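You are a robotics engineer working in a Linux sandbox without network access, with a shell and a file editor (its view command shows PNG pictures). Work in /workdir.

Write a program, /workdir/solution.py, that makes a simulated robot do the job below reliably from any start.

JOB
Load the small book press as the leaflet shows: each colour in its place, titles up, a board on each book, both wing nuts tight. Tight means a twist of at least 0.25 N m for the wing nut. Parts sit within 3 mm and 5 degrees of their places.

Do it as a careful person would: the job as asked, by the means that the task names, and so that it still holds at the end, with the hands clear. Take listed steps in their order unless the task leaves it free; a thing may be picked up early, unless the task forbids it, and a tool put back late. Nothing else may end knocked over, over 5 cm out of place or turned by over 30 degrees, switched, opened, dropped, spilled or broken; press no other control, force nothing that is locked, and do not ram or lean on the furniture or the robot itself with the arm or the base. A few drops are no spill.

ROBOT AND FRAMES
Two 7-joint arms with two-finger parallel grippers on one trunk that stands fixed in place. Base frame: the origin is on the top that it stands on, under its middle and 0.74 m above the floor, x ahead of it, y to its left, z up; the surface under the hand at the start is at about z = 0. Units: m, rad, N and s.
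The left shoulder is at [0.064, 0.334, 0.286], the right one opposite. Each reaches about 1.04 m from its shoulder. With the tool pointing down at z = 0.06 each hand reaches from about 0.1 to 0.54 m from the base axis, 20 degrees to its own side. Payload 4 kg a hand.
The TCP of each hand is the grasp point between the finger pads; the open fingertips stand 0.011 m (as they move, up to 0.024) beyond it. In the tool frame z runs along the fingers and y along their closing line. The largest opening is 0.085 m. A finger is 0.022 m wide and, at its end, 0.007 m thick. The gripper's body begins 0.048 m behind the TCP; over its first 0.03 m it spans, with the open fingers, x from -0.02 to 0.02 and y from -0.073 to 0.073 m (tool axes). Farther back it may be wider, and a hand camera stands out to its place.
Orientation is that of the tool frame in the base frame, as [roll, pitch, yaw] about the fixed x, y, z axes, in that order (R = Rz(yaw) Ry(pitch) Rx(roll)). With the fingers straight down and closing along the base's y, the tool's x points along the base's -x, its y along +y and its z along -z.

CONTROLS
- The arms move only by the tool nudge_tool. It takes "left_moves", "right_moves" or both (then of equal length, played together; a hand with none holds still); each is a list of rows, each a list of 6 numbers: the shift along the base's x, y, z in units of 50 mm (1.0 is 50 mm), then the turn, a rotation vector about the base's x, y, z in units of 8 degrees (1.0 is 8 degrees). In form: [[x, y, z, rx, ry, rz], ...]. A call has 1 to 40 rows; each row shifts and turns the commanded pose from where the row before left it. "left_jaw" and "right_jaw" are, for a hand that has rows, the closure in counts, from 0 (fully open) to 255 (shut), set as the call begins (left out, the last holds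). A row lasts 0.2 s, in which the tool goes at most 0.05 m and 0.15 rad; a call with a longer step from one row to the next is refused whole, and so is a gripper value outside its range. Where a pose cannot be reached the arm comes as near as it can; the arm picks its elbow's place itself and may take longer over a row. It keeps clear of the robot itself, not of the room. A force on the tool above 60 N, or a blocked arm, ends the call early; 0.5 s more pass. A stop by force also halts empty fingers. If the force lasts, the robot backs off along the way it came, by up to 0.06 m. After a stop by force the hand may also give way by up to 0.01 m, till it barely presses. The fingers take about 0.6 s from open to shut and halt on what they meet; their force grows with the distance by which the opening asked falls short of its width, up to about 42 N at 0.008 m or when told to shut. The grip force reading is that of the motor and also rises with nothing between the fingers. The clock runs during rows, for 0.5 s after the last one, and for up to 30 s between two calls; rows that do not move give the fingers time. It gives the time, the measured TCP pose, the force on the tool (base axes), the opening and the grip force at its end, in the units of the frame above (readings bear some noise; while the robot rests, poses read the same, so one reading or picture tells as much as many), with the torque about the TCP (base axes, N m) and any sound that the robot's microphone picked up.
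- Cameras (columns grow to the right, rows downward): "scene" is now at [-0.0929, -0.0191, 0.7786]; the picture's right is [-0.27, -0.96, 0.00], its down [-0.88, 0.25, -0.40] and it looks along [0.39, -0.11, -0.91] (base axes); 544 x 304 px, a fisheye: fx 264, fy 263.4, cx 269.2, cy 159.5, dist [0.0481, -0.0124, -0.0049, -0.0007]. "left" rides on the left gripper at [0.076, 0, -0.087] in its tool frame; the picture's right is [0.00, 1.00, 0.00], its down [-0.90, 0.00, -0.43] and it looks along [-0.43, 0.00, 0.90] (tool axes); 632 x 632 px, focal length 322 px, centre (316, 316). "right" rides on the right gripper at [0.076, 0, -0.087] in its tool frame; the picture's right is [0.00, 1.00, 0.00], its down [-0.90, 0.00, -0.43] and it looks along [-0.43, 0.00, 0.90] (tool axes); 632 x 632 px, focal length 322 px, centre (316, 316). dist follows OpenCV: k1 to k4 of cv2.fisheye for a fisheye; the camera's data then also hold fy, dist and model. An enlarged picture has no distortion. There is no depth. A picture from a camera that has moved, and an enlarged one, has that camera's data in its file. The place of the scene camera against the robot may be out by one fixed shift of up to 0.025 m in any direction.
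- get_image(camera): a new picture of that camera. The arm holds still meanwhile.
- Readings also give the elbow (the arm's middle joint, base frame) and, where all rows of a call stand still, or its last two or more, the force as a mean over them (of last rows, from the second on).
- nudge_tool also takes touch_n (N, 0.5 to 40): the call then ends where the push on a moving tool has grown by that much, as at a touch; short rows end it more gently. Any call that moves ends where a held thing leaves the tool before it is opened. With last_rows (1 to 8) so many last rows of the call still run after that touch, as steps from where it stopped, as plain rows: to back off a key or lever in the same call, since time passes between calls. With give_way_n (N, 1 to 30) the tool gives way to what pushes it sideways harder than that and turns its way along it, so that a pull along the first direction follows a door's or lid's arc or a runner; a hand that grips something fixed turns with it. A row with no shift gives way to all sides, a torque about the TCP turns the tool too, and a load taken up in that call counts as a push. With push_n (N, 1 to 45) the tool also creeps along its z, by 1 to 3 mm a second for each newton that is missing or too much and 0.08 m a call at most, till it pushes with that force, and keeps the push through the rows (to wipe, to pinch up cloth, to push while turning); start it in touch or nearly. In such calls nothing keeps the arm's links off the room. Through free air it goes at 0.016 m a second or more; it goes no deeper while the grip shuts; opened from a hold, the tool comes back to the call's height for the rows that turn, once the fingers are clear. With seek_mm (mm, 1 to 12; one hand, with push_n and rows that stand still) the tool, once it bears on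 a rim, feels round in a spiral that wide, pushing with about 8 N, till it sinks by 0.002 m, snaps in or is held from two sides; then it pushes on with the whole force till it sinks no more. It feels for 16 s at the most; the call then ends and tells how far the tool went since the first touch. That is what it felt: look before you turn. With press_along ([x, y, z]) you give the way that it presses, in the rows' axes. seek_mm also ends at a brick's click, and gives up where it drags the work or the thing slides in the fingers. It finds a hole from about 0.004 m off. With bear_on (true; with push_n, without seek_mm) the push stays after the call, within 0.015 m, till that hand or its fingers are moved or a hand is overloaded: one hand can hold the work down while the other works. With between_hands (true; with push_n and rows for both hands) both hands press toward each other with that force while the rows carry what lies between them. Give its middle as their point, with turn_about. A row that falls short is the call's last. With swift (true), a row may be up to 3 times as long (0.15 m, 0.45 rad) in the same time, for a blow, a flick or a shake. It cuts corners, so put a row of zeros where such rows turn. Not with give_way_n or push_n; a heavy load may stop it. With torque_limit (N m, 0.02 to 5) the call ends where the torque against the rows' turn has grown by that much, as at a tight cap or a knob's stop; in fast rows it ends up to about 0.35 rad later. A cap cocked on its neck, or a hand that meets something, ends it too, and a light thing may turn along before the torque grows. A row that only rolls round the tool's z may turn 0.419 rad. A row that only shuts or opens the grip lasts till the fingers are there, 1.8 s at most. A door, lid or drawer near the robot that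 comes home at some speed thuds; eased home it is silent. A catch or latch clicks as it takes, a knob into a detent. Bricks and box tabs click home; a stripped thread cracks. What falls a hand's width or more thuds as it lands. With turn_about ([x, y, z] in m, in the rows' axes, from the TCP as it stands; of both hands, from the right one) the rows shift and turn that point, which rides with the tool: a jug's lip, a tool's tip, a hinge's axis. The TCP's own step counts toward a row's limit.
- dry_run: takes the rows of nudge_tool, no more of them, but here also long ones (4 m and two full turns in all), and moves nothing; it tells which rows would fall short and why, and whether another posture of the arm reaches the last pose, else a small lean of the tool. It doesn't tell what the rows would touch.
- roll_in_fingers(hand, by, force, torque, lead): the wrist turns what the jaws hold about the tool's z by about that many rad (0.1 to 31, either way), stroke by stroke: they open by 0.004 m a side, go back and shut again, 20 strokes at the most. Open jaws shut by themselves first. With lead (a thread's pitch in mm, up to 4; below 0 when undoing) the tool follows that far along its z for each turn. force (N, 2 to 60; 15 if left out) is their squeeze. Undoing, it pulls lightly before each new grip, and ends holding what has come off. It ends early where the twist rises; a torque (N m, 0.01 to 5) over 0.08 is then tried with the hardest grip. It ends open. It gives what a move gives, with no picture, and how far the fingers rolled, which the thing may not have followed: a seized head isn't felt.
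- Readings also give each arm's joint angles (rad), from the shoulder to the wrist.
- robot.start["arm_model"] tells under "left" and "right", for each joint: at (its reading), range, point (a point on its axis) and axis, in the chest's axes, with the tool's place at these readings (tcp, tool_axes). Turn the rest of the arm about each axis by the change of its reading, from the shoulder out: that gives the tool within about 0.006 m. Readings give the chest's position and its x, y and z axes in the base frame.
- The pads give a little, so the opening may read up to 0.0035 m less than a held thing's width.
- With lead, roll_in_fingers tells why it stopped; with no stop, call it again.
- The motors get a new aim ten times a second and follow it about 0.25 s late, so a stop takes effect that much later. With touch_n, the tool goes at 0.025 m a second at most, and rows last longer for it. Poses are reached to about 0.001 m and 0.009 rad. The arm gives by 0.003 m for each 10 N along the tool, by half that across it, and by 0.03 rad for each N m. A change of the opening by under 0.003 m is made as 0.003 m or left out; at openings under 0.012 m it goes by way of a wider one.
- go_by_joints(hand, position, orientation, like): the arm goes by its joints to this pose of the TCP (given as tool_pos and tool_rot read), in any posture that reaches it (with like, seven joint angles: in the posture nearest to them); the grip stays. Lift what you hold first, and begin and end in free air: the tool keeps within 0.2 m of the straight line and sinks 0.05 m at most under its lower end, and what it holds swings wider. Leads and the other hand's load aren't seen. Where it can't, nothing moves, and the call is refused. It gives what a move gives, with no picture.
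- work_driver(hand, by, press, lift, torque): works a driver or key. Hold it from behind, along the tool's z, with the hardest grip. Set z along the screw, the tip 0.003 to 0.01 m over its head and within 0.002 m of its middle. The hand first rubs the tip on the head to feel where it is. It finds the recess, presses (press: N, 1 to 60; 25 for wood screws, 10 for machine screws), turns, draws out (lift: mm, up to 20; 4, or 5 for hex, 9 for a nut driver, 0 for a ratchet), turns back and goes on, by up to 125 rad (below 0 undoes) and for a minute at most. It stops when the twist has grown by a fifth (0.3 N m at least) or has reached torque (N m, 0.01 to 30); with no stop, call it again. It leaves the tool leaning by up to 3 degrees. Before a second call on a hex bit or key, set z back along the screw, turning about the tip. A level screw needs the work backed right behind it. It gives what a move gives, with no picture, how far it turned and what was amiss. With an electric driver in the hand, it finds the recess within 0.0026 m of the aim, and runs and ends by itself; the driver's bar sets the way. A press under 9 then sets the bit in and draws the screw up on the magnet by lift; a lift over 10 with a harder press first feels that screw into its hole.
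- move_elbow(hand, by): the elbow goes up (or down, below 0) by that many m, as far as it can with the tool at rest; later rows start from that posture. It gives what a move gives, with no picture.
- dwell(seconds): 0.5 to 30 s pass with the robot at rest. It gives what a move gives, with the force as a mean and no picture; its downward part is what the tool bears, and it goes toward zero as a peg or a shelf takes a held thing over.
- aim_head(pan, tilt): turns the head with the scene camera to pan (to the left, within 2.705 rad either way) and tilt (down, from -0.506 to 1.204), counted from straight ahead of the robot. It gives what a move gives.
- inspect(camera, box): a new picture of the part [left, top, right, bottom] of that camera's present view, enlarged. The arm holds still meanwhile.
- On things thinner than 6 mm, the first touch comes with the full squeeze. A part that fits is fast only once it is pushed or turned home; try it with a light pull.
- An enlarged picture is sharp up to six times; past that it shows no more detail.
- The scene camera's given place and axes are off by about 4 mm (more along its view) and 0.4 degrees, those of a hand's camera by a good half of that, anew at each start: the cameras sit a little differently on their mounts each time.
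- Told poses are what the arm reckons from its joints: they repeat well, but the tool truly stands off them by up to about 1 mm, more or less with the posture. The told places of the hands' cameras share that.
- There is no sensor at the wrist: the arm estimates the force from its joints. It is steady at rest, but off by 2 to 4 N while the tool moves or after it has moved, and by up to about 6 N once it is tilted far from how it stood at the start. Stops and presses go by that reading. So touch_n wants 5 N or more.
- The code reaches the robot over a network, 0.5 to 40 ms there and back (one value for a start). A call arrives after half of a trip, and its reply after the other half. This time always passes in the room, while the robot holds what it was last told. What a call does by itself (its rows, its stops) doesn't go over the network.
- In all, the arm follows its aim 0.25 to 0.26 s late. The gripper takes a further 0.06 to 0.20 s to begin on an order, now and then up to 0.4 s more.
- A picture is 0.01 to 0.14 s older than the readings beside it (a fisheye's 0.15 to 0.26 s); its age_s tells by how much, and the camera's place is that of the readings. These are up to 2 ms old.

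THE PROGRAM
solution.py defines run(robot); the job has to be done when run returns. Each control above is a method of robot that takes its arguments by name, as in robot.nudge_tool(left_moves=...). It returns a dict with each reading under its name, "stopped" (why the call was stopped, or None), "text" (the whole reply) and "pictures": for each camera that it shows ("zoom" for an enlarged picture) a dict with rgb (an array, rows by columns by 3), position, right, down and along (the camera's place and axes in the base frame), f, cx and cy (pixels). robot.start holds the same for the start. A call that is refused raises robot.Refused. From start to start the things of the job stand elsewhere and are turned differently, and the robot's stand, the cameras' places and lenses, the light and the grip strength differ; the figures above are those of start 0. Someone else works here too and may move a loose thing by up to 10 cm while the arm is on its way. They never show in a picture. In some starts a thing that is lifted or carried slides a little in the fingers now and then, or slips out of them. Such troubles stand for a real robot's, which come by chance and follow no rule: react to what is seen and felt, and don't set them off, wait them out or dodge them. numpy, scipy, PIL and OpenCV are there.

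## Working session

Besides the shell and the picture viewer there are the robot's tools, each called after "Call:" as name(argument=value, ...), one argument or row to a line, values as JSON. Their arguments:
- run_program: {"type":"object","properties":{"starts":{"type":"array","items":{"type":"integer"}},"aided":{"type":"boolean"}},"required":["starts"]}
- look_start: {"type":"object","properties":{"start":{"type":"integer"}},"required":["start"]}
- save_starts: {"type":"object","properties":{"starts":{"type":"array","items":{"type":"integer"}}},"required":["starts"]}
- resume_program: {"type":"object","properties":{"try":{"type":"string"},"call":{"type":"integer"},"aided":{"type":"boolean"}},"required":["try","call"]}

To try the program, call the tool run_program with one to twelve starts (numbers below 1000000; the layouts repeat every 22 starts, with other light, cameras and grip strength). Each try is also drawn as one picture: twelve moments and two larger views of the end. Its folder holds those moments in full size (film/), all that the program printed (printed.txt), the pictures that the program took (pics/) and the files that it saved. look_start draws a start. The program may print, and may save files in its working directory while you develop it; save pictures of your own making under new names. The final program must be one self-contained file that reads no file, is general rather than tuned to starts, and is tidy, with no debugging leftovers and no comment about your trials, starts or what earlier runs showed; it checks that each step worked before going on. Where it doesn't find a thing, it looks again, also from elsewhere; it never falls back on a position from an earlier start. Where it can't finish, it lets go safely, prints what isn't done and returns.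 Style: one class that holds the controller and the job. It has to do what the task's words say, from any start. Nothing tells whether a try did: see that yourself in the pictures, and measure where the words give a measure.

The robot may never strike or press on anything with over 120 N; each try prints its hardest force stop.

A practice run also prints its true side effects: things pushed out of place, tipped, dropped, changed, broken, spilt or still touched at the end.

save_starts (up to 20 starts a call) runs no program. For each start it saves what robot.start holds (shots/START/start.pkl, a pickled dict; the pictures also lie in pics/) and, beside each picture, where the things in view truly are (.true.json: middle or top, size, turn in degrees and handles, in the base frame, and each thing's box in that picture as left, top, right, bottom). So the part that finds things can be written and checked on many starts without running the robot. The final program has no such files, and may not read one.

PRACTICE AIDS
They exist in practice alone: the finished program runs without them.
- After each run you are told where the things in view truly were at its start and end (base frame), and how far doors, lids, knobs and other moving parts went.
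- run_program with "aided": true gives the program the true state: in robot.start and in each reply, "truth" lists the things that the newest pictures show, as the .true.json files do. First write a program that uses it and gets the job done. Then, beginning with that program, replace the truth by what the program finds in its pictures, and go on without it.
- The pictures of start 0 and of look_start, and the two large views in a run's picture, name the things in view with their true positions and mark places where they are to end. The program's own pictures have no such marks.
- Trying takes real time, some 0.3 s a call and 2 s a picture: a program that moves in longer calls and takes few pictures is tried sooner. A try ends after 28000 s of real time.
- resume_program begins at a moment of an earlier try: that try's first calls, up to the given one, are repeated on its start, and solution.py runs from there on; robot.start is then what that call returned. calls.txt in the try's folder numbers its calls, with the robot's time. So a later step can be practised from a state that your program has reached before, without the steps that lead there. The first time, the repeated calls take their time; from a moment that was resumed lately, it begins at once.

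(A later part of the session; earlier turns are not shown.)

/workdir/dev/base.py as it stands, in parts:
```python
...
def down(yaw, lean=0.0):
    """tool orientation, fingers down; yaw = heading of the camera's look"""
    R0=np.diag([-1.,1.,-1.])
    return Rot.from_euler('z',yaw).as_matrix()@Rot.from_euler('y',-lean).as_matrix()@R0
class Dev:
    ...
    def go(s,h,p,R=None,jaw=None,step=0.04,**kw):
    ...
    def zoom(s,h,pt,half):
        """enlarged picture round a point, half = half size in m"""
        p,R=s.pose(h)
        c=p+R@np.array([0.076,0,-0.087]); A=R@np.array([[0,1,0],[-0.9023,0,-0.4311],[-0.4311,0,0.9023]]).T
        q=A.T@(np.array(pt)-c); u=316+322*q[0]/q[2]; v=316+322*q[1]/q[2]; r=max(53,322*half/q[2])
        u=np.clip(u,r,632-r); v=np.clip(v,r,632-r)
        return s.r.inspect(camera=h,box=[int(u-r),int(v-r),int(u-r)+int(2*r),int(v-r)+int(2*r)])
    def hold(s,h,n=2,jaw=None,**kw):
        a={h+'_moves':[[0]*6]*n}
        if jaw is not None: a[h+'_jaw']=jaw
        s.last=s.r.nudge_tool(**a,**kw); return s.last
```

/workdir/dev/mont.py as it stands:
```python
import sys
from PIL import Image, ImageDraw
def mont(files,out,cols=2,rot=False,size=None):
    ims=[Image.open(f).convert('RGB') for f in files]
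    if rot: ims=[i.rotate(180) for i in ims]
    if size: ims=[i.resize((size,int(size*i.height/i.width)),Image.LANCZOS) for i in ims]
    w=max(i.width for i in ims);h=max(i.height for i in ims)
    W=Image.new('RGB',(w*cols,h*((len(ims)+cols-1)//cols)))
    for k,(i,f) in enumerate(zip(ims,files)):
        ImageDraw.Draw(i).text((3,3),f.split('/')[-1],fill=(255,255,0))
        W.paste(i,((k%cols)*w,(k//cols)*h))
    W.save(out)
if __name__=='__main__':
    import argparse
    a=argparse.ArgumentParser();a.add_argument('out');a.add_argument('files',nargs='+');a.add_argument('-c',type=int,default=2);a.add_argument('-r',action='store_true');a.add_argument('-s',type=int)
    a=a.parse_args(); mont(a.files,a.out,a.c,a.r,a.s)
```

View /workdir/dev/m.png

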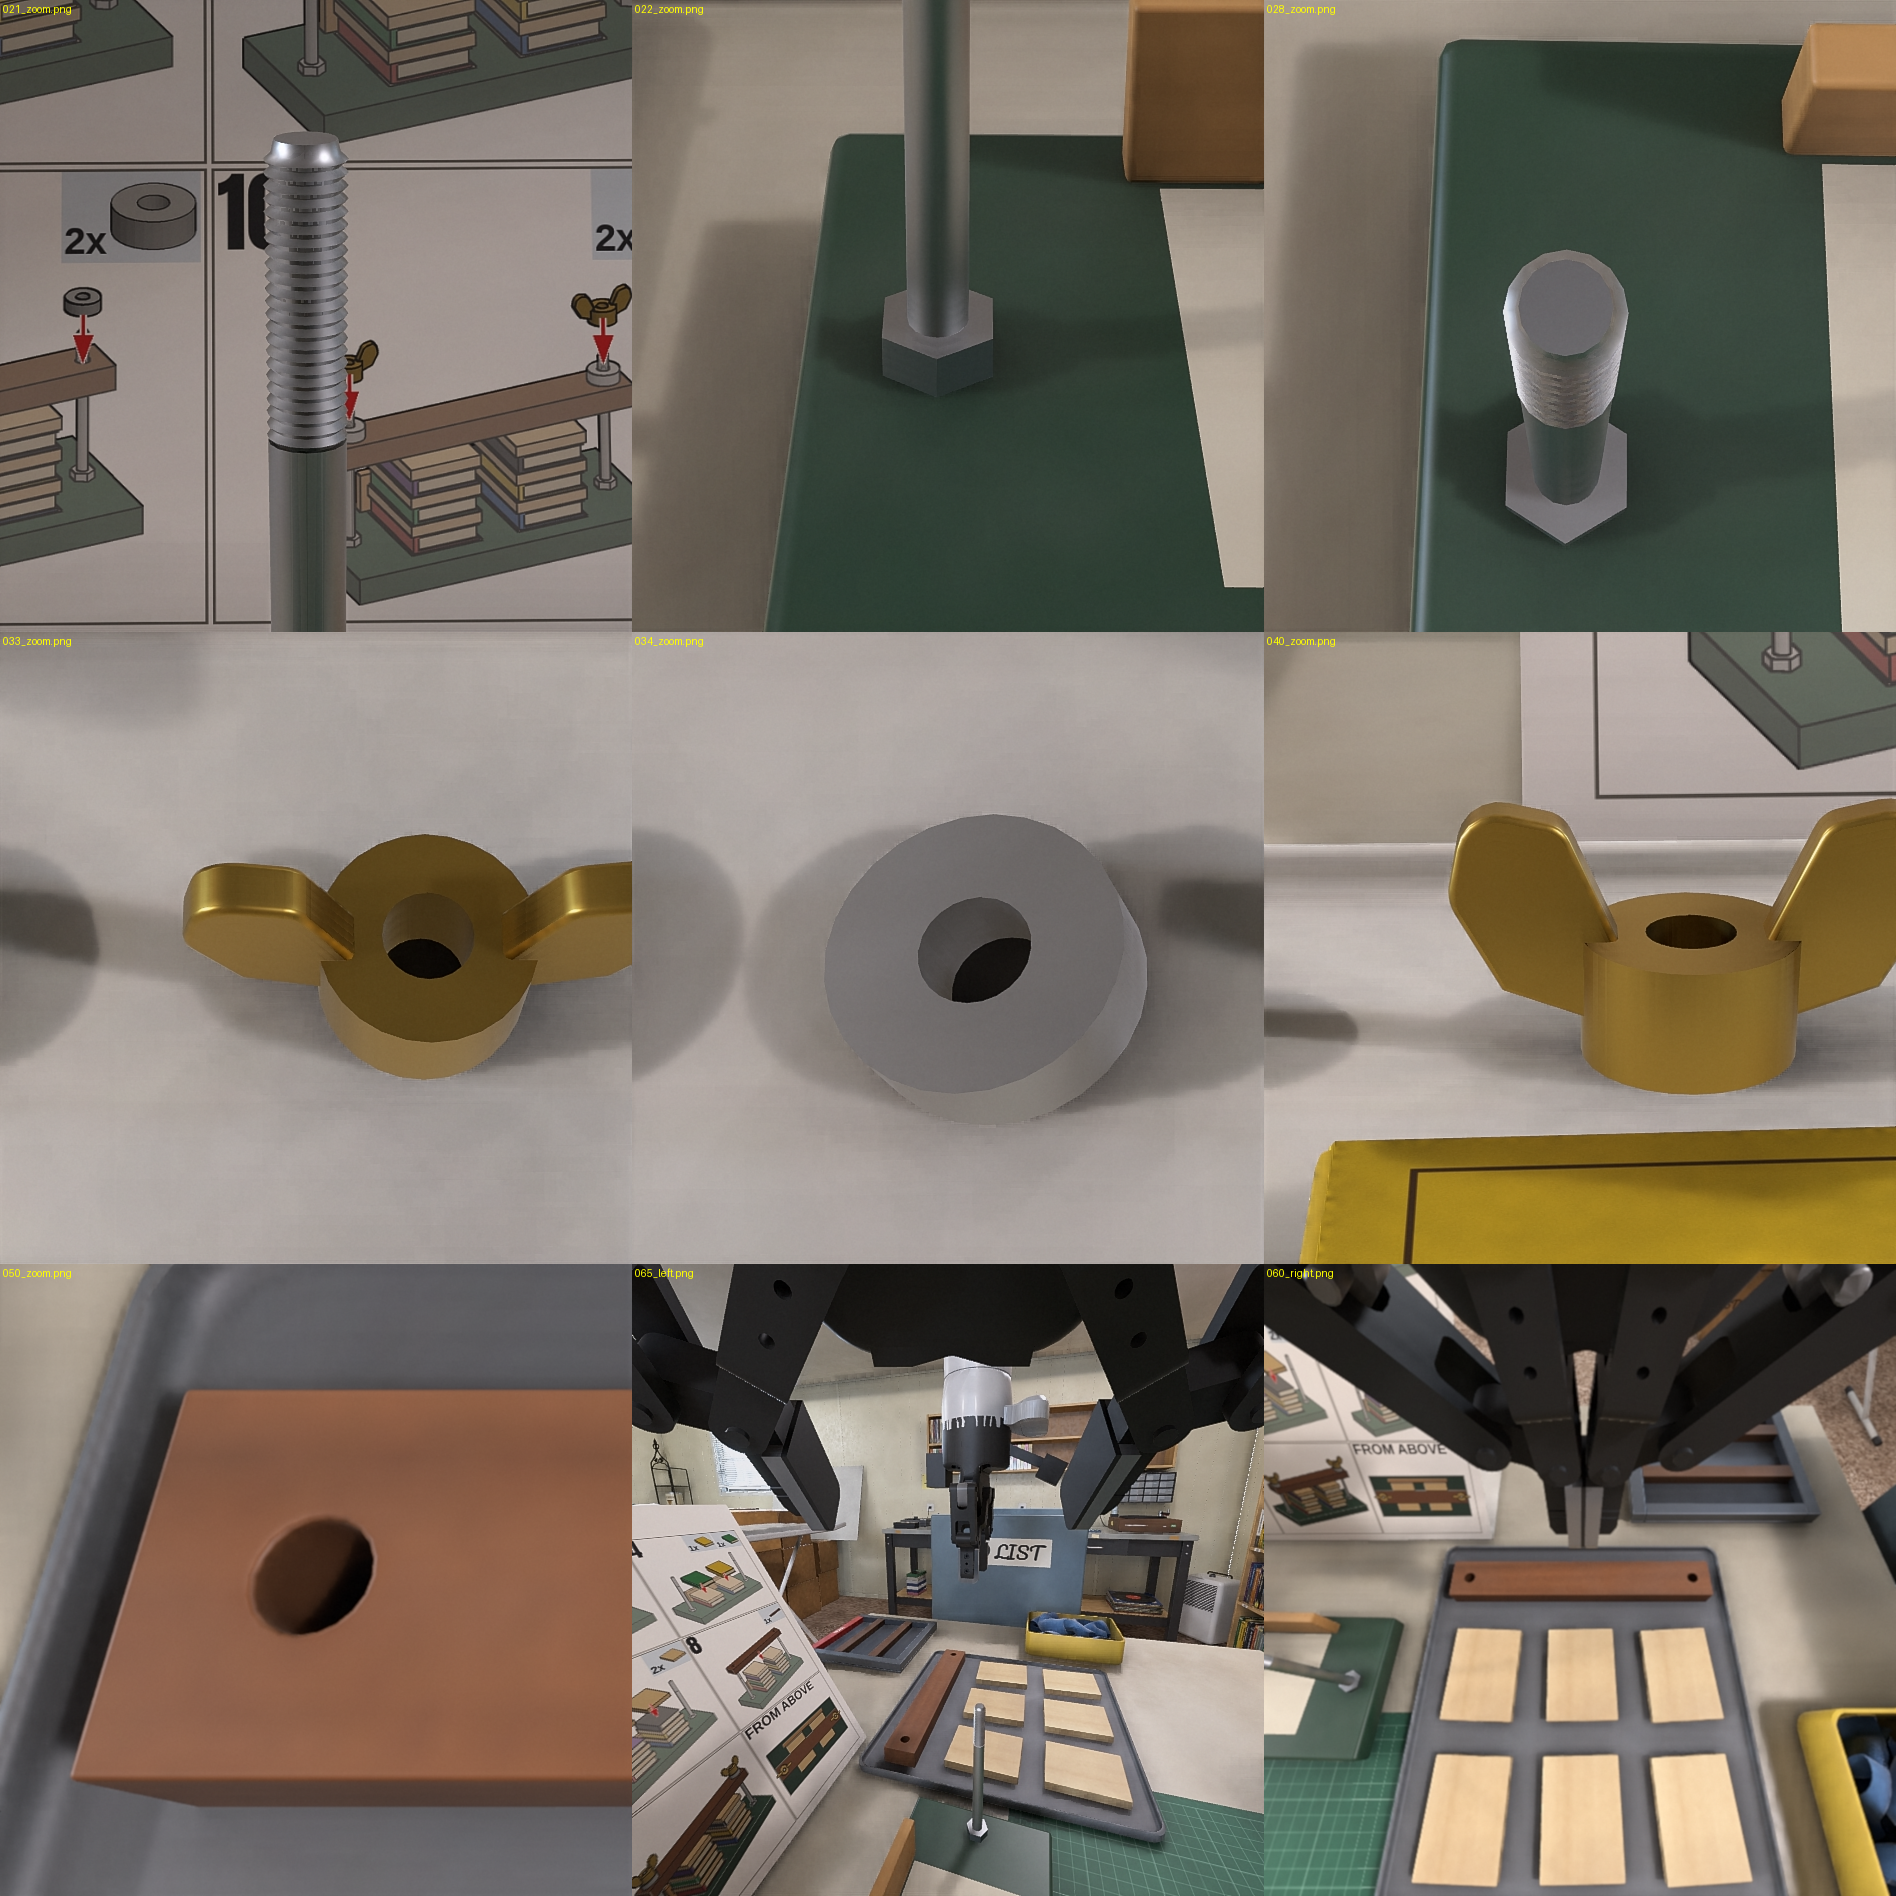

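```bash
cd /workdir; cat > dev/meas.py <<'EOF'
import numpy as np, cv2, json
from PIL import Image
def load(path):
    d=json.load(open(path.replace('.png','.json'))); d={k:(np.array(v) if isinstance(v,list) else v) for k,v in d.items()}
    d['rgb']=np.array(Image.open(path).convert('RGB')); return d
def axes(p): return np.array([p['right'],p['down'],p['along']]).T
def proj(p,X):
    q=(np.asarray(X)-p['position'])@axes(p)
    return np.stack([p['cx']+p['f']*q[...,0]/q[...,2],p['cy']+p['f']*q[...,1]/q[...,2]],-1)
def ray(p,u,v): return axes(p)@np.array([(u-p['cx'])/p['f'],(v-p['cy'])/p['f'],1])
def hit(p,u,v,z=None,x=None):
    r=ray(p,u,v); t=(z-p['position'][2])/r[2] if z is not None else (x-p['position'][0])/r[0]
    return p['position']+t*r
EOF
python3 -c "
import sys; sys.path.insert(0,'dev')
from meas import *
np.set_printoptions(precision=2,suppress=True)
P='runs/005_start22/pics/'
def H(p,u,v,**k): return hit(p,631-u,631-v,**k)*1000
p=load(P+'021_zoom.png'); print(p['f'],p['cx'],p['cy'])
for n,u,v in [('top',306,137),('chamfL',265,160),('chamfR',347,160),('thr end L',268,443),('thr end R',346,443),('shaftL',269,500),('shaftR',346,500)]: print(n,H(p,u,v,x=0.365))
p=load(P+'028_zoom.png')
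for n,u,v in [('topL',1519-1264,307),('topR',1614-1264,307),('topU',1566-1264,260),('topD',1566-1264,355)]: print(n,H(p,u,v,z=0.132))
for n,u,v in [('L',1503-1264,315),('R',1628-1264,315)]: print(n,H(p,u,v,z=0.130))
p=load(P+'033_zoom.png')
for n,u,v in [('holeL',382,935-632),('holeR',474,935-632),('hubU',428,834-632),('hubD',428,1042-632)]: print(n,H(p,u,v,z=0.015))
for n,u,v in [('wingU',240,864-632),('wingD',240,910-632),('tip',184,915-632)]: print(n,H(p,u,v,z=0.027))
p=load(P+'040_zoom.png')
for n,u,v in [('hubL top',1584-1264,935-632),('hubR top',1800-1264,935-632),('hubL bot',1582-1264,1045-632),('hole c',1691-1264,931-632),('wing top',1500-1264,807-632),('wing top in',1560-1264,820-632),('wing tip',1450-1264,890-632),('wing low',1503-1264,985-632),('wing root',1583-1264,1010-632),('wing root top',1617-1264,930-632)]: print(n,H(p,u,v,x=0.450))
p=load(P+'034_zoom.png')
for n,u,v in [('holeL',918-632,955-632),('holeR',1031-632,940-632),('L',824-632,970-632),('R',1125-632,925-632)]: print(n,H(p,u,v,z=0.013))
p=load(P+'050_zoom.png')
for n,u,v in [('holeL',252,1590-1264),('holeR',375,1562-1264),('holeU',325,1518-1264),('holeD',300,1635-1264),('c1',186,1391-1264),('c2',73,1779-1264)]: print(n,H(p,u,v,z=0.022))
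"
python3 - <<'EOF'
import sys; sys.path.insert(0,'/workdir/dev')
from meas import *
P='/workdir/runs/005_start22/pics/'
out=[]
for f,z in(('012_left.png',0.016),('015_left.png',0.016)):
    p=load(P+f); a=np.radians(-91); s=0.0003
    U,V=np.meshgrid((np.arange(900)-450)*s,(225-np.arange(450))*s)
    X=np.stack([0.363+U*np.cos(a)-V*np.sin(a),-0.128+U*np.sin(a)+V*np.cos(a),U*0+z],-1)
    uv=proj(p,X).astype(np.float32)
    im=cv2.remap(p['rgb'],uv[...,0],uv[...,1],cv2.INTER_CUBIC)
    for k in range(-12,13): cv2.line(im,(int(450+k*0.01/s),0),(int(450+k*0.01/s),12 if k else 30),(255,255,0))
    for k in range(-6,7): cv2.line(im,(0,int(225+k*0.01/s)),(12 if k else 30,int(225+k*0.01/s)),(255,255,0))
    out.append(im)
Image.fromarray(np.vstack(out)).save('/workdir/dev/m.png')
EOF
```

```text
1918.2 316.0 47.7
top [365.   -27.08 132.53]
chamfL [365.   -23.25 130.41]
chamfR [365.   -30.9  130.39]
thr end L [365.   -23.2  102.29]
thr end R [365.   -30.96 102.27]
shaftL [365.   -23.23  96.18]
shaftR [365.   -30.99  96.15]
topL [365.68 -23.8  132.  ]
topR [365.66 -29.8  132.  ]
topU [368.62 -26.78 132.  ]
topD [362.72 -26.76 132.  ]
L [365.54 -22.72 130.  ]
R [365.52 -30.75 130.  ]
holeL [451.03  88.52  15.  ]
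holeR [451.   79.8  15. ]
hubU [461.61  83.82  15.  ]
hubD [440.45  84.5   15.  ]
wingU [453.07 101.5   27.  ]
wingD [448.66 101.42  27.  ]
tip [448.2 106.3  27. ]
hubL top [450.    94.2   16.56]
hubR top [450.    73.76  16.4 ]
hubL bot [450.    94.42   5.16]
hole c [450.    84.09  16.88]
wing top [450.   101.83  28.99]
wing top in [450.    96.37  27.74]
wing tip [450.   106.69  21.11]
wing low [450.   101.98  11.53]
wing root [450.    94.32   8.87]
wing root top [450.    91.09  17.04]
holeL [450.07 148.54  13.  ]
holeR [451.34 139.61  13.  ]
L [448.81 155.89  13.  ]
R [452.62 132.16  13.  ]
holeL [ 452.42 -305.09   22.  ]
holeR [ 454.83 -315.1    22.  ]
holeU [ 458.73 -309.77   22.  ]
holeD [ 448.57 -310.23   22.  ]
c1 [ 470.42 -294.25   22.  ]
c2 [ 436.8  -294.54   22.  ]
```

View /workdir/dev/m.png

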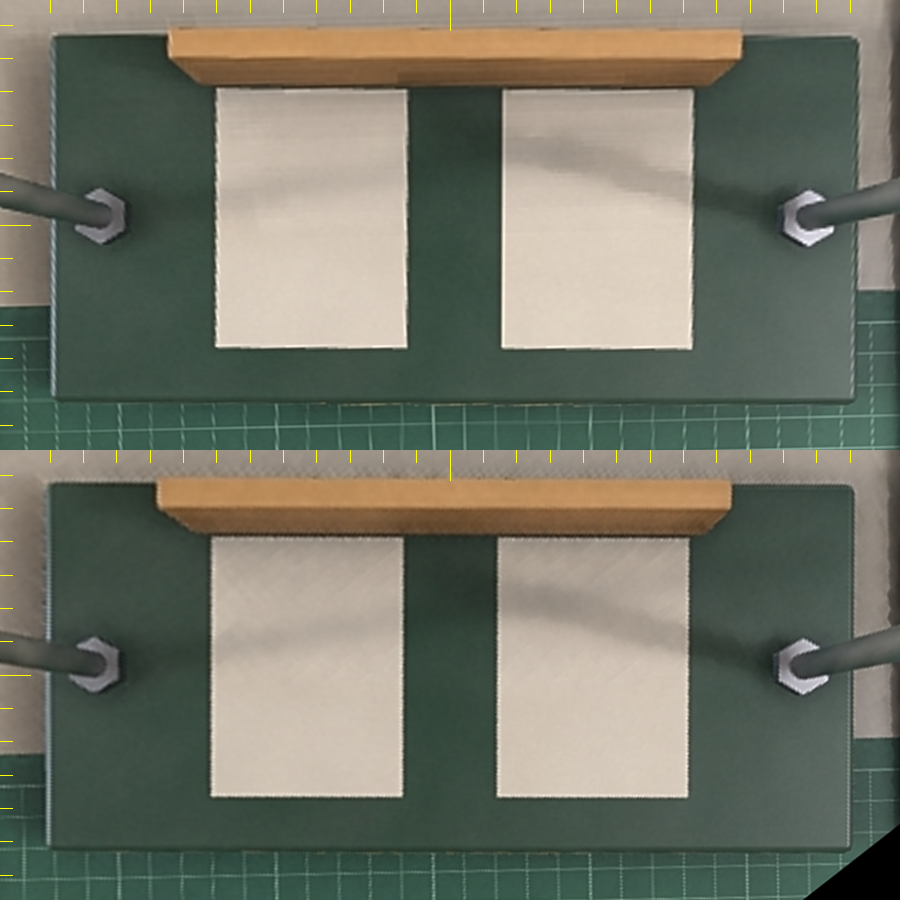

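```bash
cd /workdir; python3 - <<'EOF'
import pickle, numpy as np
from scipy.spatial.transform import Rotation as Rot
np.set_printoptions(precision=4,suppress=True,linewidth=150)
for s in range(6):
    d=pickle.load(open(f'shots/{s}/start.pkl','rb'))
    for h in('left','right'):
        p=d['pictures'][h]; R=Rot.from_euler('xyz',d[h+'_tool_rot']).as_matrix()
        print(s,h,R.T@(p['position']-d[h+'_tool_pos']),R.T@p['along'],R.T@p['right'],p['f'],p['cx'],p['cy'],p['rgb'].shape)
EOF
cat dev/base.py > solution.py; cat >> solution.py <<'EOF'
def run(robot):
    d=Dev(robot); h='left'
    def rep(t):
        r=d.last; print(t,r['clock'],r[h+'_tool_pos'],r[h+'_tool_rot'],r[h+'_contact_force'],r[h+'_wrist_torque'],r[h+'_grip_width'],r['stopped'])
    def rows(rw,**k):
        d.last=robot.nudge_tool(left_moves=rw,**k); rep(str(rw[0])+'x%d'%len(rw))
    d.go(h,[0.40,-0.2,0.25],down(0,0.3));d.hold(h,2)
    d.zoom(h,[0.51,-0.26,0.035],0.055)
    d.zoom(h,[0.51,-0.17,0.035],0.055)
    d.go(h,[0.33,0.17,0.25],down(1.5))
    d.go(h,[0.28,0.17,0.2],down(np.pi-0.01));print(d.last['text'])
    robot.get_image(camera=h)
    d.zoom(h,[0.37,0.17,0.018],0.05)
    d.zoom(h,[0.37,0.088,0.018],0.05)
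    d.zoom(h,[0.272,0.17,0.018],0.05)
    d.zoom(h,[0.37,0.252,0.018],0.05)
    rep('start')
    for i in range(2): rows([[0]*6])
    for i in range(4): rows([[0.004,0,0,0,0,0]])
    for i in range(4): rows([[-0.004,0,0,0,0,0]])
    for i in range(3): rows([[0,0,0,0,0,0.015]])
    for i in range(3): rows([[0,0,0,0,0,-0.015]])
    for i in range(3): rows([[0,0,0,0.015,0,0]])
    d.go(h,[0.22,-0.05,0.2]); 
    for jaw in (0,75,100,190,235):
        d.go(h,[0.22,-0.05,0.035],jaw=jaw); d.hold(h,3); rep('above')
        rows([[0,0,-0.02,0,0,0]]*30,touch_n=6); print(d.last['text'][-300:] if jaw==0 else '')
        rows([[0]*6]*2)
        for i in range(3): rows([[0,0,0.02,0,0,0],[0]*6,[0]*6])
    d.go(h,[0.25,0,0.2])
EOF
```

```text
0 left [ 0.0762 -0.0003 -0.0877] [-0.4311 -0.0006  0.9023] [0.0005 1.     0.0009] 321.7 316.0 316.0 (632, 632, 3)
0 right [ 0.0754  0.0006 -0.0874] [-0.4304 -0.0018  0.9027] [-0.0001  1.      0.0019] 321.7 316.0 316.0 (632, 632, 3)
1 left [ 0.0754  0.0003 -0.0877] [-0.4313 -0.0011  0.9022] [0.001  1.     0.0017] 321.7 316.0 316.0 (632, 632, 3)
1 right [ 0.0756 -0.0006 -0.0873] [-0.4319 -0.0006  0.9019] [0.0011 1.     0.0012] 321.7 316.0 316.0 (632, 632, 3)
2 left [ 0.0754 -0.0002 -0.0878] [-0.4298  0.0002  0.9029] [0.0019 1.     0.0006] 321.7 316.0 316.0 (632, 632, 3)
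2 right [ 0.0761  0.0002 -0.0872] [-0.4308  0.0004  0.9025] [0.0017 1.     0.0005] 321.7 316.0 316.0 (632, 632, 3)
3 left [ 0.0751  0.0002 -0.0876] [-0.4307  0.0009  0.9024] [ 0.0003  1.     -0.0008] 321.7 316.0 316.0 (632, 632, 3)
3 right [ 0.0757 -0.0005 -0.0873] [-0.4296  0.0003  0.903 ] [-0.0015  1.     -0.001 ] 321.7 316.0 316.0 (632, 632, 3)
4 left [ 0.076  -0.0005 -0.0875] [-0.4301  0.0017  0.9028] [ 0.0013  1.     -0.0013] 321.7 316.0 316.0 (632, 632, 3)
4 right [ 0.0754  0.0006 -0.0874] [-0.4288 -0.0001  0.9034] [0.0005 1.     0.0003] 321.7 316.0 316.0 (632, 632, 3)
5 left [ 0.0756 -0.0004 -0.0875] [-0.4303 -0.0004  0.9027] [0.0009 1.     0.0008] 321.7 316.0 316.0 (632, 632, 3)
5 right [ 0.0756  0.0003 -0.0874] [-0.43   -0.0006  0.9029] [0.0014 1.     0.0012] 321.7 316.0 316.0 (632, 632, 3)
```

Call:
run_program(
  starts=[22],
  aided=true,
)

```text
start 22: the program ran to its end; ended at 81 s after 67 calls; force stops 0; side effects: none; picture: runs/006_start22/film.png
truly, at the start (base frame, m): small book press middle [0.363, -0.128, 0.066], turned -91.0 degrees; miniature book middle [0.37, 0.17, 0.011], turned -88.0 degrees; pressing board middle [0.272, -0.328, 0.009], turned -92.0 degrees; miniature book middle [0.272, 0.252, 0.011], turned -93.0 degrees; pressing board middle [0.272, -0.41, 0.009], turned -89.0 degrees; miniature book middle [0.272, 0.088, 0.011], turned -89.0 degrees; pressing board middle [0.272, -0.492, 0.009], turned -87.0 degrees; miniature book middle [0.37, 0.088, 0.011], turned -88.0 degrees; pressing board middle [0.37, -0.328, 0.009], turned -92.0 degrees; miniature book middle [0.272, 0.17, 0.011], turned -93.0 degrees; pressing board middle [0.37, -0.41, 0.009], turned -89.0 degrees; miniature book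 middle [0.37, 0.252, 0.011], turned -89.0 degrees; pressing board middle [0.37, -0.492, 0.009], turned -87.0 degrees; press beam middle [0.453, -0.41, 0.013], turned -90.0 degrees; steel collar middle [0.45, 0.195, 0.009], turned -90.0 degrees; steel collar middle [0.45, 0.145, 0.009], turned -90.0 degrees
truly, at the end (base frame, m): small book press middle [0.363, -0.128, 0.066], turned -91.0 degrees; miniature book middle [0.37, 0.17, 0.011], turned -88.0 degrees; pressing board middle [0.272, -0.328, 0.009], turned -92.0 degrees; miniature book middle [0.272, 0.252, 0.011], turned -93.0 degrees; pressing board middle [0.272, -0.41, 0.009], turned -89.0 degrees; miniature book middle [0.272, 0.088, 0.011], turned -89.0 degrees; pressing board middle [0.272, -0.492, 0.009], turned -87.0 degrees; miniature book middle [0.37, 0.088, 0.011], turned -88.0 degrees; pressing board middle [0.37, -0.328, 0.009], turned -92.0 degrees; miniature book middle [0.272, 0.17, 0.011], turned -93.0 degrees; pressing board middle [0.37, -0.41, 0.009], turned -89.0 degrees; miniature book middle [0.37, 0.252, 0.011], turned -89.0 degrees; pressing board middle [0.37, -0.492, 0.009], turned -87.0 degrees; press beam middle [0.453, -0.41, 0.013], turned -90.0 degrees; steel collar middle [0.45, 0.195, 0.009], turned -90.0 degrees; steel collar middle [0.45, 0.145, 0.009], turned -90.0 degrees
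, 0, 0, 0]x3 57.6 [0.2196, -0.0497, 0.0215] [-3.136, 0.003, -0.014] [0.5, 0.8, 0.6] [-0.14, 0.16, 0.06] 0.0524 None
[0, 0, 0.02, 0, 0, 0]x3 58.7 [0.2196, -0.0497, 0.0226] [-3.136, 0.003, -0.014] [0.4, 0.5, 0.0] [-0.1, 0.17, 0.08] 0.0524 None
[0, 0, 0.02, 0, 0, 0]x3 59.8 [0.2196, -0.0496, 0.0235] [-3.136, 0.003, -0.014] [1.5, 1.1, -0.2] [-0.17, 0.3, 0.07] 0.0524 None
go left [ 0.22  -0.05   0.035] -> [0.2204, -0.0496, 0.035] [-3.136, 0.003, -0.014] None [0.9, -0.4, -1.3] 0.0212 []
above 62.2 [0.2204, -0.0495, 0.035] [-3.136, 0.003, -0.014] [1.0, -0.3, -1.5] [0.1, 0.15, 0.14] 0.0212 None
[0, 0, -0.02, 0, 0, 0]x30 65.6 [0.2205, -0.0501, 0.0241] [-3.136, 0.003, -0.014] [0.4, -0.6, 0.7] [0.2, 0.13, 0.16] 0.0212 stopped in row 14 (left hand): the force on the tool changed by as much as was asked; the commanded pose now lies on the row's line, as far along as the tool got

[0, 0, 0, 0, 0, 0]x2 66.5 [0.2205, -0.0501, 0.0241] [-3.136, 0.003, -0.014] [0.4, -0.7, 0.5] [0.2, 0.12, 0.15] 0.0212 None
[0, 0, 0.02, 0, 0, 0]x3 67.6 [0.2206, -0.0501, 0.025] [-3.136, 0.003, -0.014] [0.8, -0.7, -0.8] [0.2, 0.19, 0.16] 0.0212 None
[0, 0, 0.02, 0, 0, 0]x3 68.8 [0.2204, -0.0503, 0.026] [-3.136, 0.003, -0.014] [-0.3, -1.2, -0.6] [0.25, 0.0, 0.14] 0.0212 None
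[0, 0, 0.02, 0, 0, 0]x3 69.9 [0.2205, -0.0501, 0.027] [-3.136, 0.003, -0.014] [0.0, -0.1, -1.4] [0.06, 0.07, 0.17] 0.0212 None
go left [ 0.22  -0.05   0.035] -> [0.22, -0.05, 0.0355] [-3.136, 0.003, -0.014] None [0.4, -0.5, -1.9] 0.0068 []
above 72.3 [0.2199, -0.0499, 0.0354] [-3.136, 0.003, -0.014] [0.6, -0.4, -1.8] [0.07, 0.15, 0.19] 0.0068 None
[0, 0, -0.02, 0, 0, 0]x30 75.3 [0.2202, -0.05, 0.0241] [-3.136, 0.003, -0.014] [0.9, 0.8, 1.2] [-0.04, 0.11, 0.25] 0.0068 stopped in row 13 (left hand): the force on the tool changed by as much as was asked; the commanded pose now lies on the row's line, as far along as the tool got

[0, 0, 0, 0, 0, 0]x2 76.3 [0.2202, -0.05, 0.0241] [-3.136, 0.003, -0.014] [0.7, 0.8, 1.4] [-0.04, 0.08, 0.24] 0.0068 None
[0, 0, 0.02, 0, 0, 0]x3 77.4 [0.2203, -0.0501, 0.0251] [-3.136, 0.003, -0.014] [1.6, 0.0, -0.1] [0.14, 0.27, 0.24] 0.0068 None
[0, 0, 0.02, 0, 0, 0]x3 78.5 [0.2193, -0.0498, 0.0263] [-3.136, 0.003, -0.014] [1.4, 0.4, 0.3] [0.08, 0.23, 0.14] 0.0068 None
[0, 0, 0.02, 0, 0, 0]x3 79.7 [0.2194, -0.0499, 0.0273] [-3.136, 0.003, -0.014] [1.6, -0.4, 0.5] [0.21, 0.28, 0.09] 0.0068 None
go left [0.25 0.   0.2 ] -> [0.2507, 0.0004, 0.2004] [-3.14, 0.002, -0.012] None [0.7, 0.7, -1.6] 0.0068 []
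```

```bash
cd /workdir; R=runs/006_start22; sed -n '1,200p' $R/printed.txt | grep -v '^right\|^chest\|^head' | cut -c1-175 | sed -n '5,62p'; P=$R/pics; python3 dev/mont.py dev/m.png -r -c 3 $(ls $P/*zoom.png | head -6) -s 560
```

```text
left_tool_pos: [0.2813, 0.1692, 0.1996]
left_tool_rot: [-3.14, 0.005, -0.015]
left_contact_force: [0.4, 0.4, 0.0]
left_wrist_torque: [-0.11, 0.17, -0.04]
left_grip_width: 0.0852
left_grip_force: 0.0
left_joint angles: [0.813, 0.066, 0.202, 2.182, -0.019, 0.901, -0.583]
left_elbow: [0.0841, 0.313, 0.7059]
left joints allow a turn about the tool's z of: [3.665, -2.443]
start 8.4 [0.2813, 0.1692, 0.1996] [-3.14, 0.005, -0.015] [0.4, 0.4, 0.0] [-0.11, 0.17, -0.04] 0.0852 None
[0, 0, 0, 0, 0, 0]x1 9.3 [0.2815, 0.1692, 0.1996] [-3.14, 0.005, -0.017] [0.3, 0.5, -0.1] [-0.12, 0.18, -0.06] 0.0852 None
[0, 0, 0, 0, 0, 0]x1 10.1 [0.2815, 0.1692, 0.1997] [-3.14, 0.005, -0.017] [0.2, 0.3, 0.0] [-0.11, 0.15, -0.04] 0.0852 None
[0.004, 0, 0, 0, 0, 0]x1 10.8 [0.2815, 0.1692, 0.1997] [-3.14, 0.005, -0.017] [0.4, 0.6, -0.1] [-0.13, 0.15, -0.03] 0.0852 None
[0.004, 0, 0, 0, 0, 0]x1 11.5 [0.2815, 0.1692, 0.1997] [-3.14, 0.005, -0.017] [0.3, 0.5, -0.1] [-0.11, 0.16, -0.04] 0.0852 None
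[0.004, 0, 0, 0, 0, 0]x1 12.3 [0.2815, 0.1692, 0.1997] [-3.14, 0.005, -0.017] [0.2, 0.5, -0.1] [-0.11, 0.15, -0.04] 0.0852 None
[0.004, 0, 0, 0, 0, 0]x1 13.0 [0.2821, 0.1695, 0.1997] [-3.14, 0.005, -0.017] [-0.3, -0.3, 0.4] [0.04, 0.06, -0.03] 0.0852 None
[-0.004, 0, 0, 0, 0, 0]x1 13.8 [0.2819, 0.1695, 0.1998] [-3.14, 0.005, -0.017] [-0.1, -0.2, 0.7] [0.03, 0.09, -0.05] 0.0852 None
[-0.004, 0, 0, 0, 0, 0]x1 14.5 [0.2819, 0.1695, 0.1998] [-3.14, 0.005, -0.017] [-0.2, -0.4, 0.4] [0.04, 0.09, -0.05] 0.0852 None
[-0.004, 0, 0, 0, 0, 0]x1 15.2 [0.2819, 0.1695, 0.1998] [-3.14, 0.005, -0.017] [-0.1, -0.3, 0.5] [0.06, 0.11, -0.05] 0.0852 None
[-0.004, 0, 0, 0, 0, 0]x1 15.9 [0.2819, 0.1695, 0.1998] [-3.14, 0.005, -0.017] [-0.2, -0.3, 0.3] [0.05, 0.08, -0.05] 0.0852 None
[0, 0, 0, 0, 0, 0.015]x1 16.7 [0.2809, 0.17, 0.1995] [-3.14, 0.005, -0.011] [1.7, -0.7, 0.5] [0.06, 0.35, -0.02] 0.0852 None
[0, 0, 0, 0, 0, 0.015]x1 17.4 [0.281, 0.17, 0.1996] [-3.14, 0.005, -0.011] [1.8, -0.6, 0.6] [0.04, 0.39, -0.04] 0.0852 None
[0, 0, 0, 0, 0, 0.015]x1 18.1 [0.281, 0.17, 0.1995] [-3.14, 0.005, -0.009] [1.8, -0.7, 0.6] [0.06, 0.37, -0.04] 0.0852 None
[0, 0, 0, 0, 0, -0.015]x1 18.9 [0.281, 0.17, 0.1996] [-3.14, 0.005, -0.009] [1.7, -0.8, 0.6] [0.07, 0.34, -0.05] 0.0852 None
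[0, 0, 0, 0, 0, -0.015]x1 19.6 [0.281, 0.17, 0.1996] [-3.14, 0.005, -0.009] [1.7, -0.5, 0.6] [0.04, 0.38, -0.08] 0.0852 None
[0, 0, 0, 0, 0, -0.015]x1 20.4 [0.281, 0.17, 0.1996] [-3.14, 0.005, -0.009] [1.8, -0.7, 0.6] [0.08, 0.37, -0.03] 0.0852 None
[0, 0, 0, 0.015, 0, 0]x1 21.1 [0.281, 0.17, 0.1996] [-3.14, 0.005, -0.009] [1.7, -0.7, 0.6] [0.07, 0.36, -0.03] 0.0852 None
[0, 0, 0, 0.015, 0, 0]x1 21.8 [0.281, 0.17, 0.1995] [-3.14, 0.005, -0.009] [1.8, -0.6, 0.5] [0.06, 0.37, -0.04] 0.0852 None
[0, 0, 0, 0.015, 0, 0]x1 22.6 [0.281, 0.17, 0.1995] [-3.14, 0.005, -0.009] [1.6, -0.9, 0.6] [0.12, 0.36, -0.04] 0.0852 None
go left [ 0.22 -0.05  0.2 ] -> [0.2196, -0.0503, 0.2005] [-3.135, 0.003, -0.014] None [-0.3, 0.2, -0.6] 0.0852 []
go left [ 0.22  -0.05   0.035] -> [0.2208, -0.0502, 0.0346] [-3.135, 0.003, -0.012] None [-0.7, -0.3, 0.6] 0.0852 []
above 27.1 [0.2208, -0.0501, 0.0346] [-3.136, 0.003, -0.014] [-0.5, -0.1, 0.2] [0.01, -0.1, -0.01] 0.0852 None
[0, 0, -0.02, 0, 0, 0]x30 33.4 [0.2207, -0.0501, 0.0109] [-3.138, 0.003, -0.014] [0.9, 0.6, 2.2] [0.08, 0.14, -0.02] 0.0852 stopped in row 29 (left hand): the force on the too
]
stopped in row 29 (left hand): the force on the tool changed by as much as was asked; the commanded pose now lies on the row's line, as far along as the tool got
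[0, 0, 0, 0, 0, 0]x2 34.3 [0.2208, -0.0504, 0.0109] [-3.138, 0.003, -0.014] [1.0, 0.3, 1.8] [0.09, 0.19, -0.02] 0.0852 None
[0, 0, 0.02, 0, 0, 0]x3 35.4 [0.2209, -0.0505, 0.0121] [-3.136, 0.003, -0.014] [0.6, 0.0, 0.3] [0.06, 0.11, -0.01] 0.0852 None
[0, 0, 0.02, 0, 0, 0]x3 36.6 [0.2207, -0.0503, 0.0128] [-3.136, 0.003, -0.014] [0.5, -0.4, -0.5] [0.12, 0.1, -0.01] 0.0852 None
[0, 0, 0.02, 0, 0, 0]x3 37.7 [0.2207, -0.0504, 0.014] [-3.136, 0.003, -0.014] [-0.6, 0.1, 0.1] [0.04, 0.01, -0.03] 0.0852 None
go left [ 0.22  -0.05   0.035] -> [0.2203, -0.0497, 0.0343] [-3.136, 0.003, -0.014] None [0.7, 0.3, -0.8] 0.0605 []
above 40.1 [0.2202, -0.0496, 0.0343] [-3.136, 0.003, -0.014] [0.7, 0.3, -0.7] [-0.07, 0.21, 0.12] 0.0605 None
[0, 0, -0.02, 0, 0, 0]x30 44.7 [0.2202, -0.0494, 0.0188] [-3.136, 0.003, -0.014] [0.8, 0.9, 1.5] [-0.02, 0.29, 0.12] 0.0605 stopped in row 20 (left hand): the force on the too

[0, 0, 0, 0, 0, 0]x2 45.6 [0.2203, -0.0496, 0.0188] [-3.136, 0.003, -0.014] [0.7, 0.6, 1.4] [-0.01, 0.27, 0.15] 0.0605 None
[0, 0, 0.02, 0, 0, 0]x3 46.7 [0.2204, -0.0498, 0.0199] [-3.136, 0.003, -0.014] [0.2, -0.9, -1.1] [0.12, 0.19, 0.11] 0.0605 None
[0, 0, 0.02, 0, 0, 0]x3 47.9 [0.2203, -0.0498, 0.0208] [-3.136, 0.003, -0.014] [0.3, -0.8, 0.5] [0.09, 0.24, 0.13] 0.0605 None
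[0, 0, 0.02, 0, 0, 0]x3 49.0 [0.2201, -0.0499, 0.0218] [-3.136, 0.003, -0.014] [0.7, -0.6, -0.8] [0.06, 0.27, 0.09] 0.0605 None
go left [ 0.22  -0.05   0.035] -> [0.2203, -0.0496, 0.0349] [-3.136, 0.003, -0.014] None [-0.3, 0.2, -0.6] 0.0524 []
above 51.4 [0.2202, -0.0495, 0.0348] [-3.136, 0.003, -0.014] [-0.3, 0.0, -0.6] [0.08, 0.12, 0.19] 0.0524 None
[0, 0, -0.02, 0, 0, 0]x30 55.5 [0.2195, -0.0495, 0.0207] [-3.136, 0.003, -0.014] [0.4, 0.6, 1.6] [-0.03, 0.11, 0.04] 0.0524 stopped in row 18 (left hand): the force on the too

[0, 0, 0, 0, 0, 0]x2 56.4 [0.2196, -0.0496, 0.0207] [-3.136, 0.003, -0.014] [0.3, 0.6, 1.5] [-0.01, 0.13, 0.06] 0.0524 None
[0, 0, 0.02, 0, 0, 0]x3 57.6 [0.2196, -0.0497, 0.0215] [-3.136, 0.003, -0.014] [0.5, 0.8, 0.6] [-0.14, 0.16, 0.06] 0.0524 None
[0, 0, 0.02, 0, 0, 0]x3 58.7 [0.2196, -0.0497, 0.0226] [-3.136, 0.003, -0.014] [0.4, 0.5, 0.0] [-0.1, 0.17, 0.08] 0.0524 None
[0, 0, 0.02, 0, 0, 0]x3 59.8 [0.2196, -0.0496, 0.0235] [-3.136, 0.003, -0.014] [1.5, 1.1, -0.2] [-0.17, 0.3, 0.07] 0.0524 None
go left [ 0.22  -0.05   0.035] -> [0.2204, -0.0496, 0.035] [-3.136, 0.003, -0.014] None [0.9, -0.4, -1.3] 0.0212 []
above 62.2 [0.2204, -0.0495, 0.035] [-3.136, 0.003, -0.014] [1.0, -0.3, -1.5] [0.1, 0.15, 0.14] 0.0212 None
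[0, 0, -0.02, 0, 0, 0]x30 65.6 [0.2205, -0.0501, 0.0241] [-3.136, 0.003, -0.014] [0.4, -0.6, 0.7] [0.2, 0.13, 0.16] 0.0212 stopped in row 14 (left hand): the force on the tool
```

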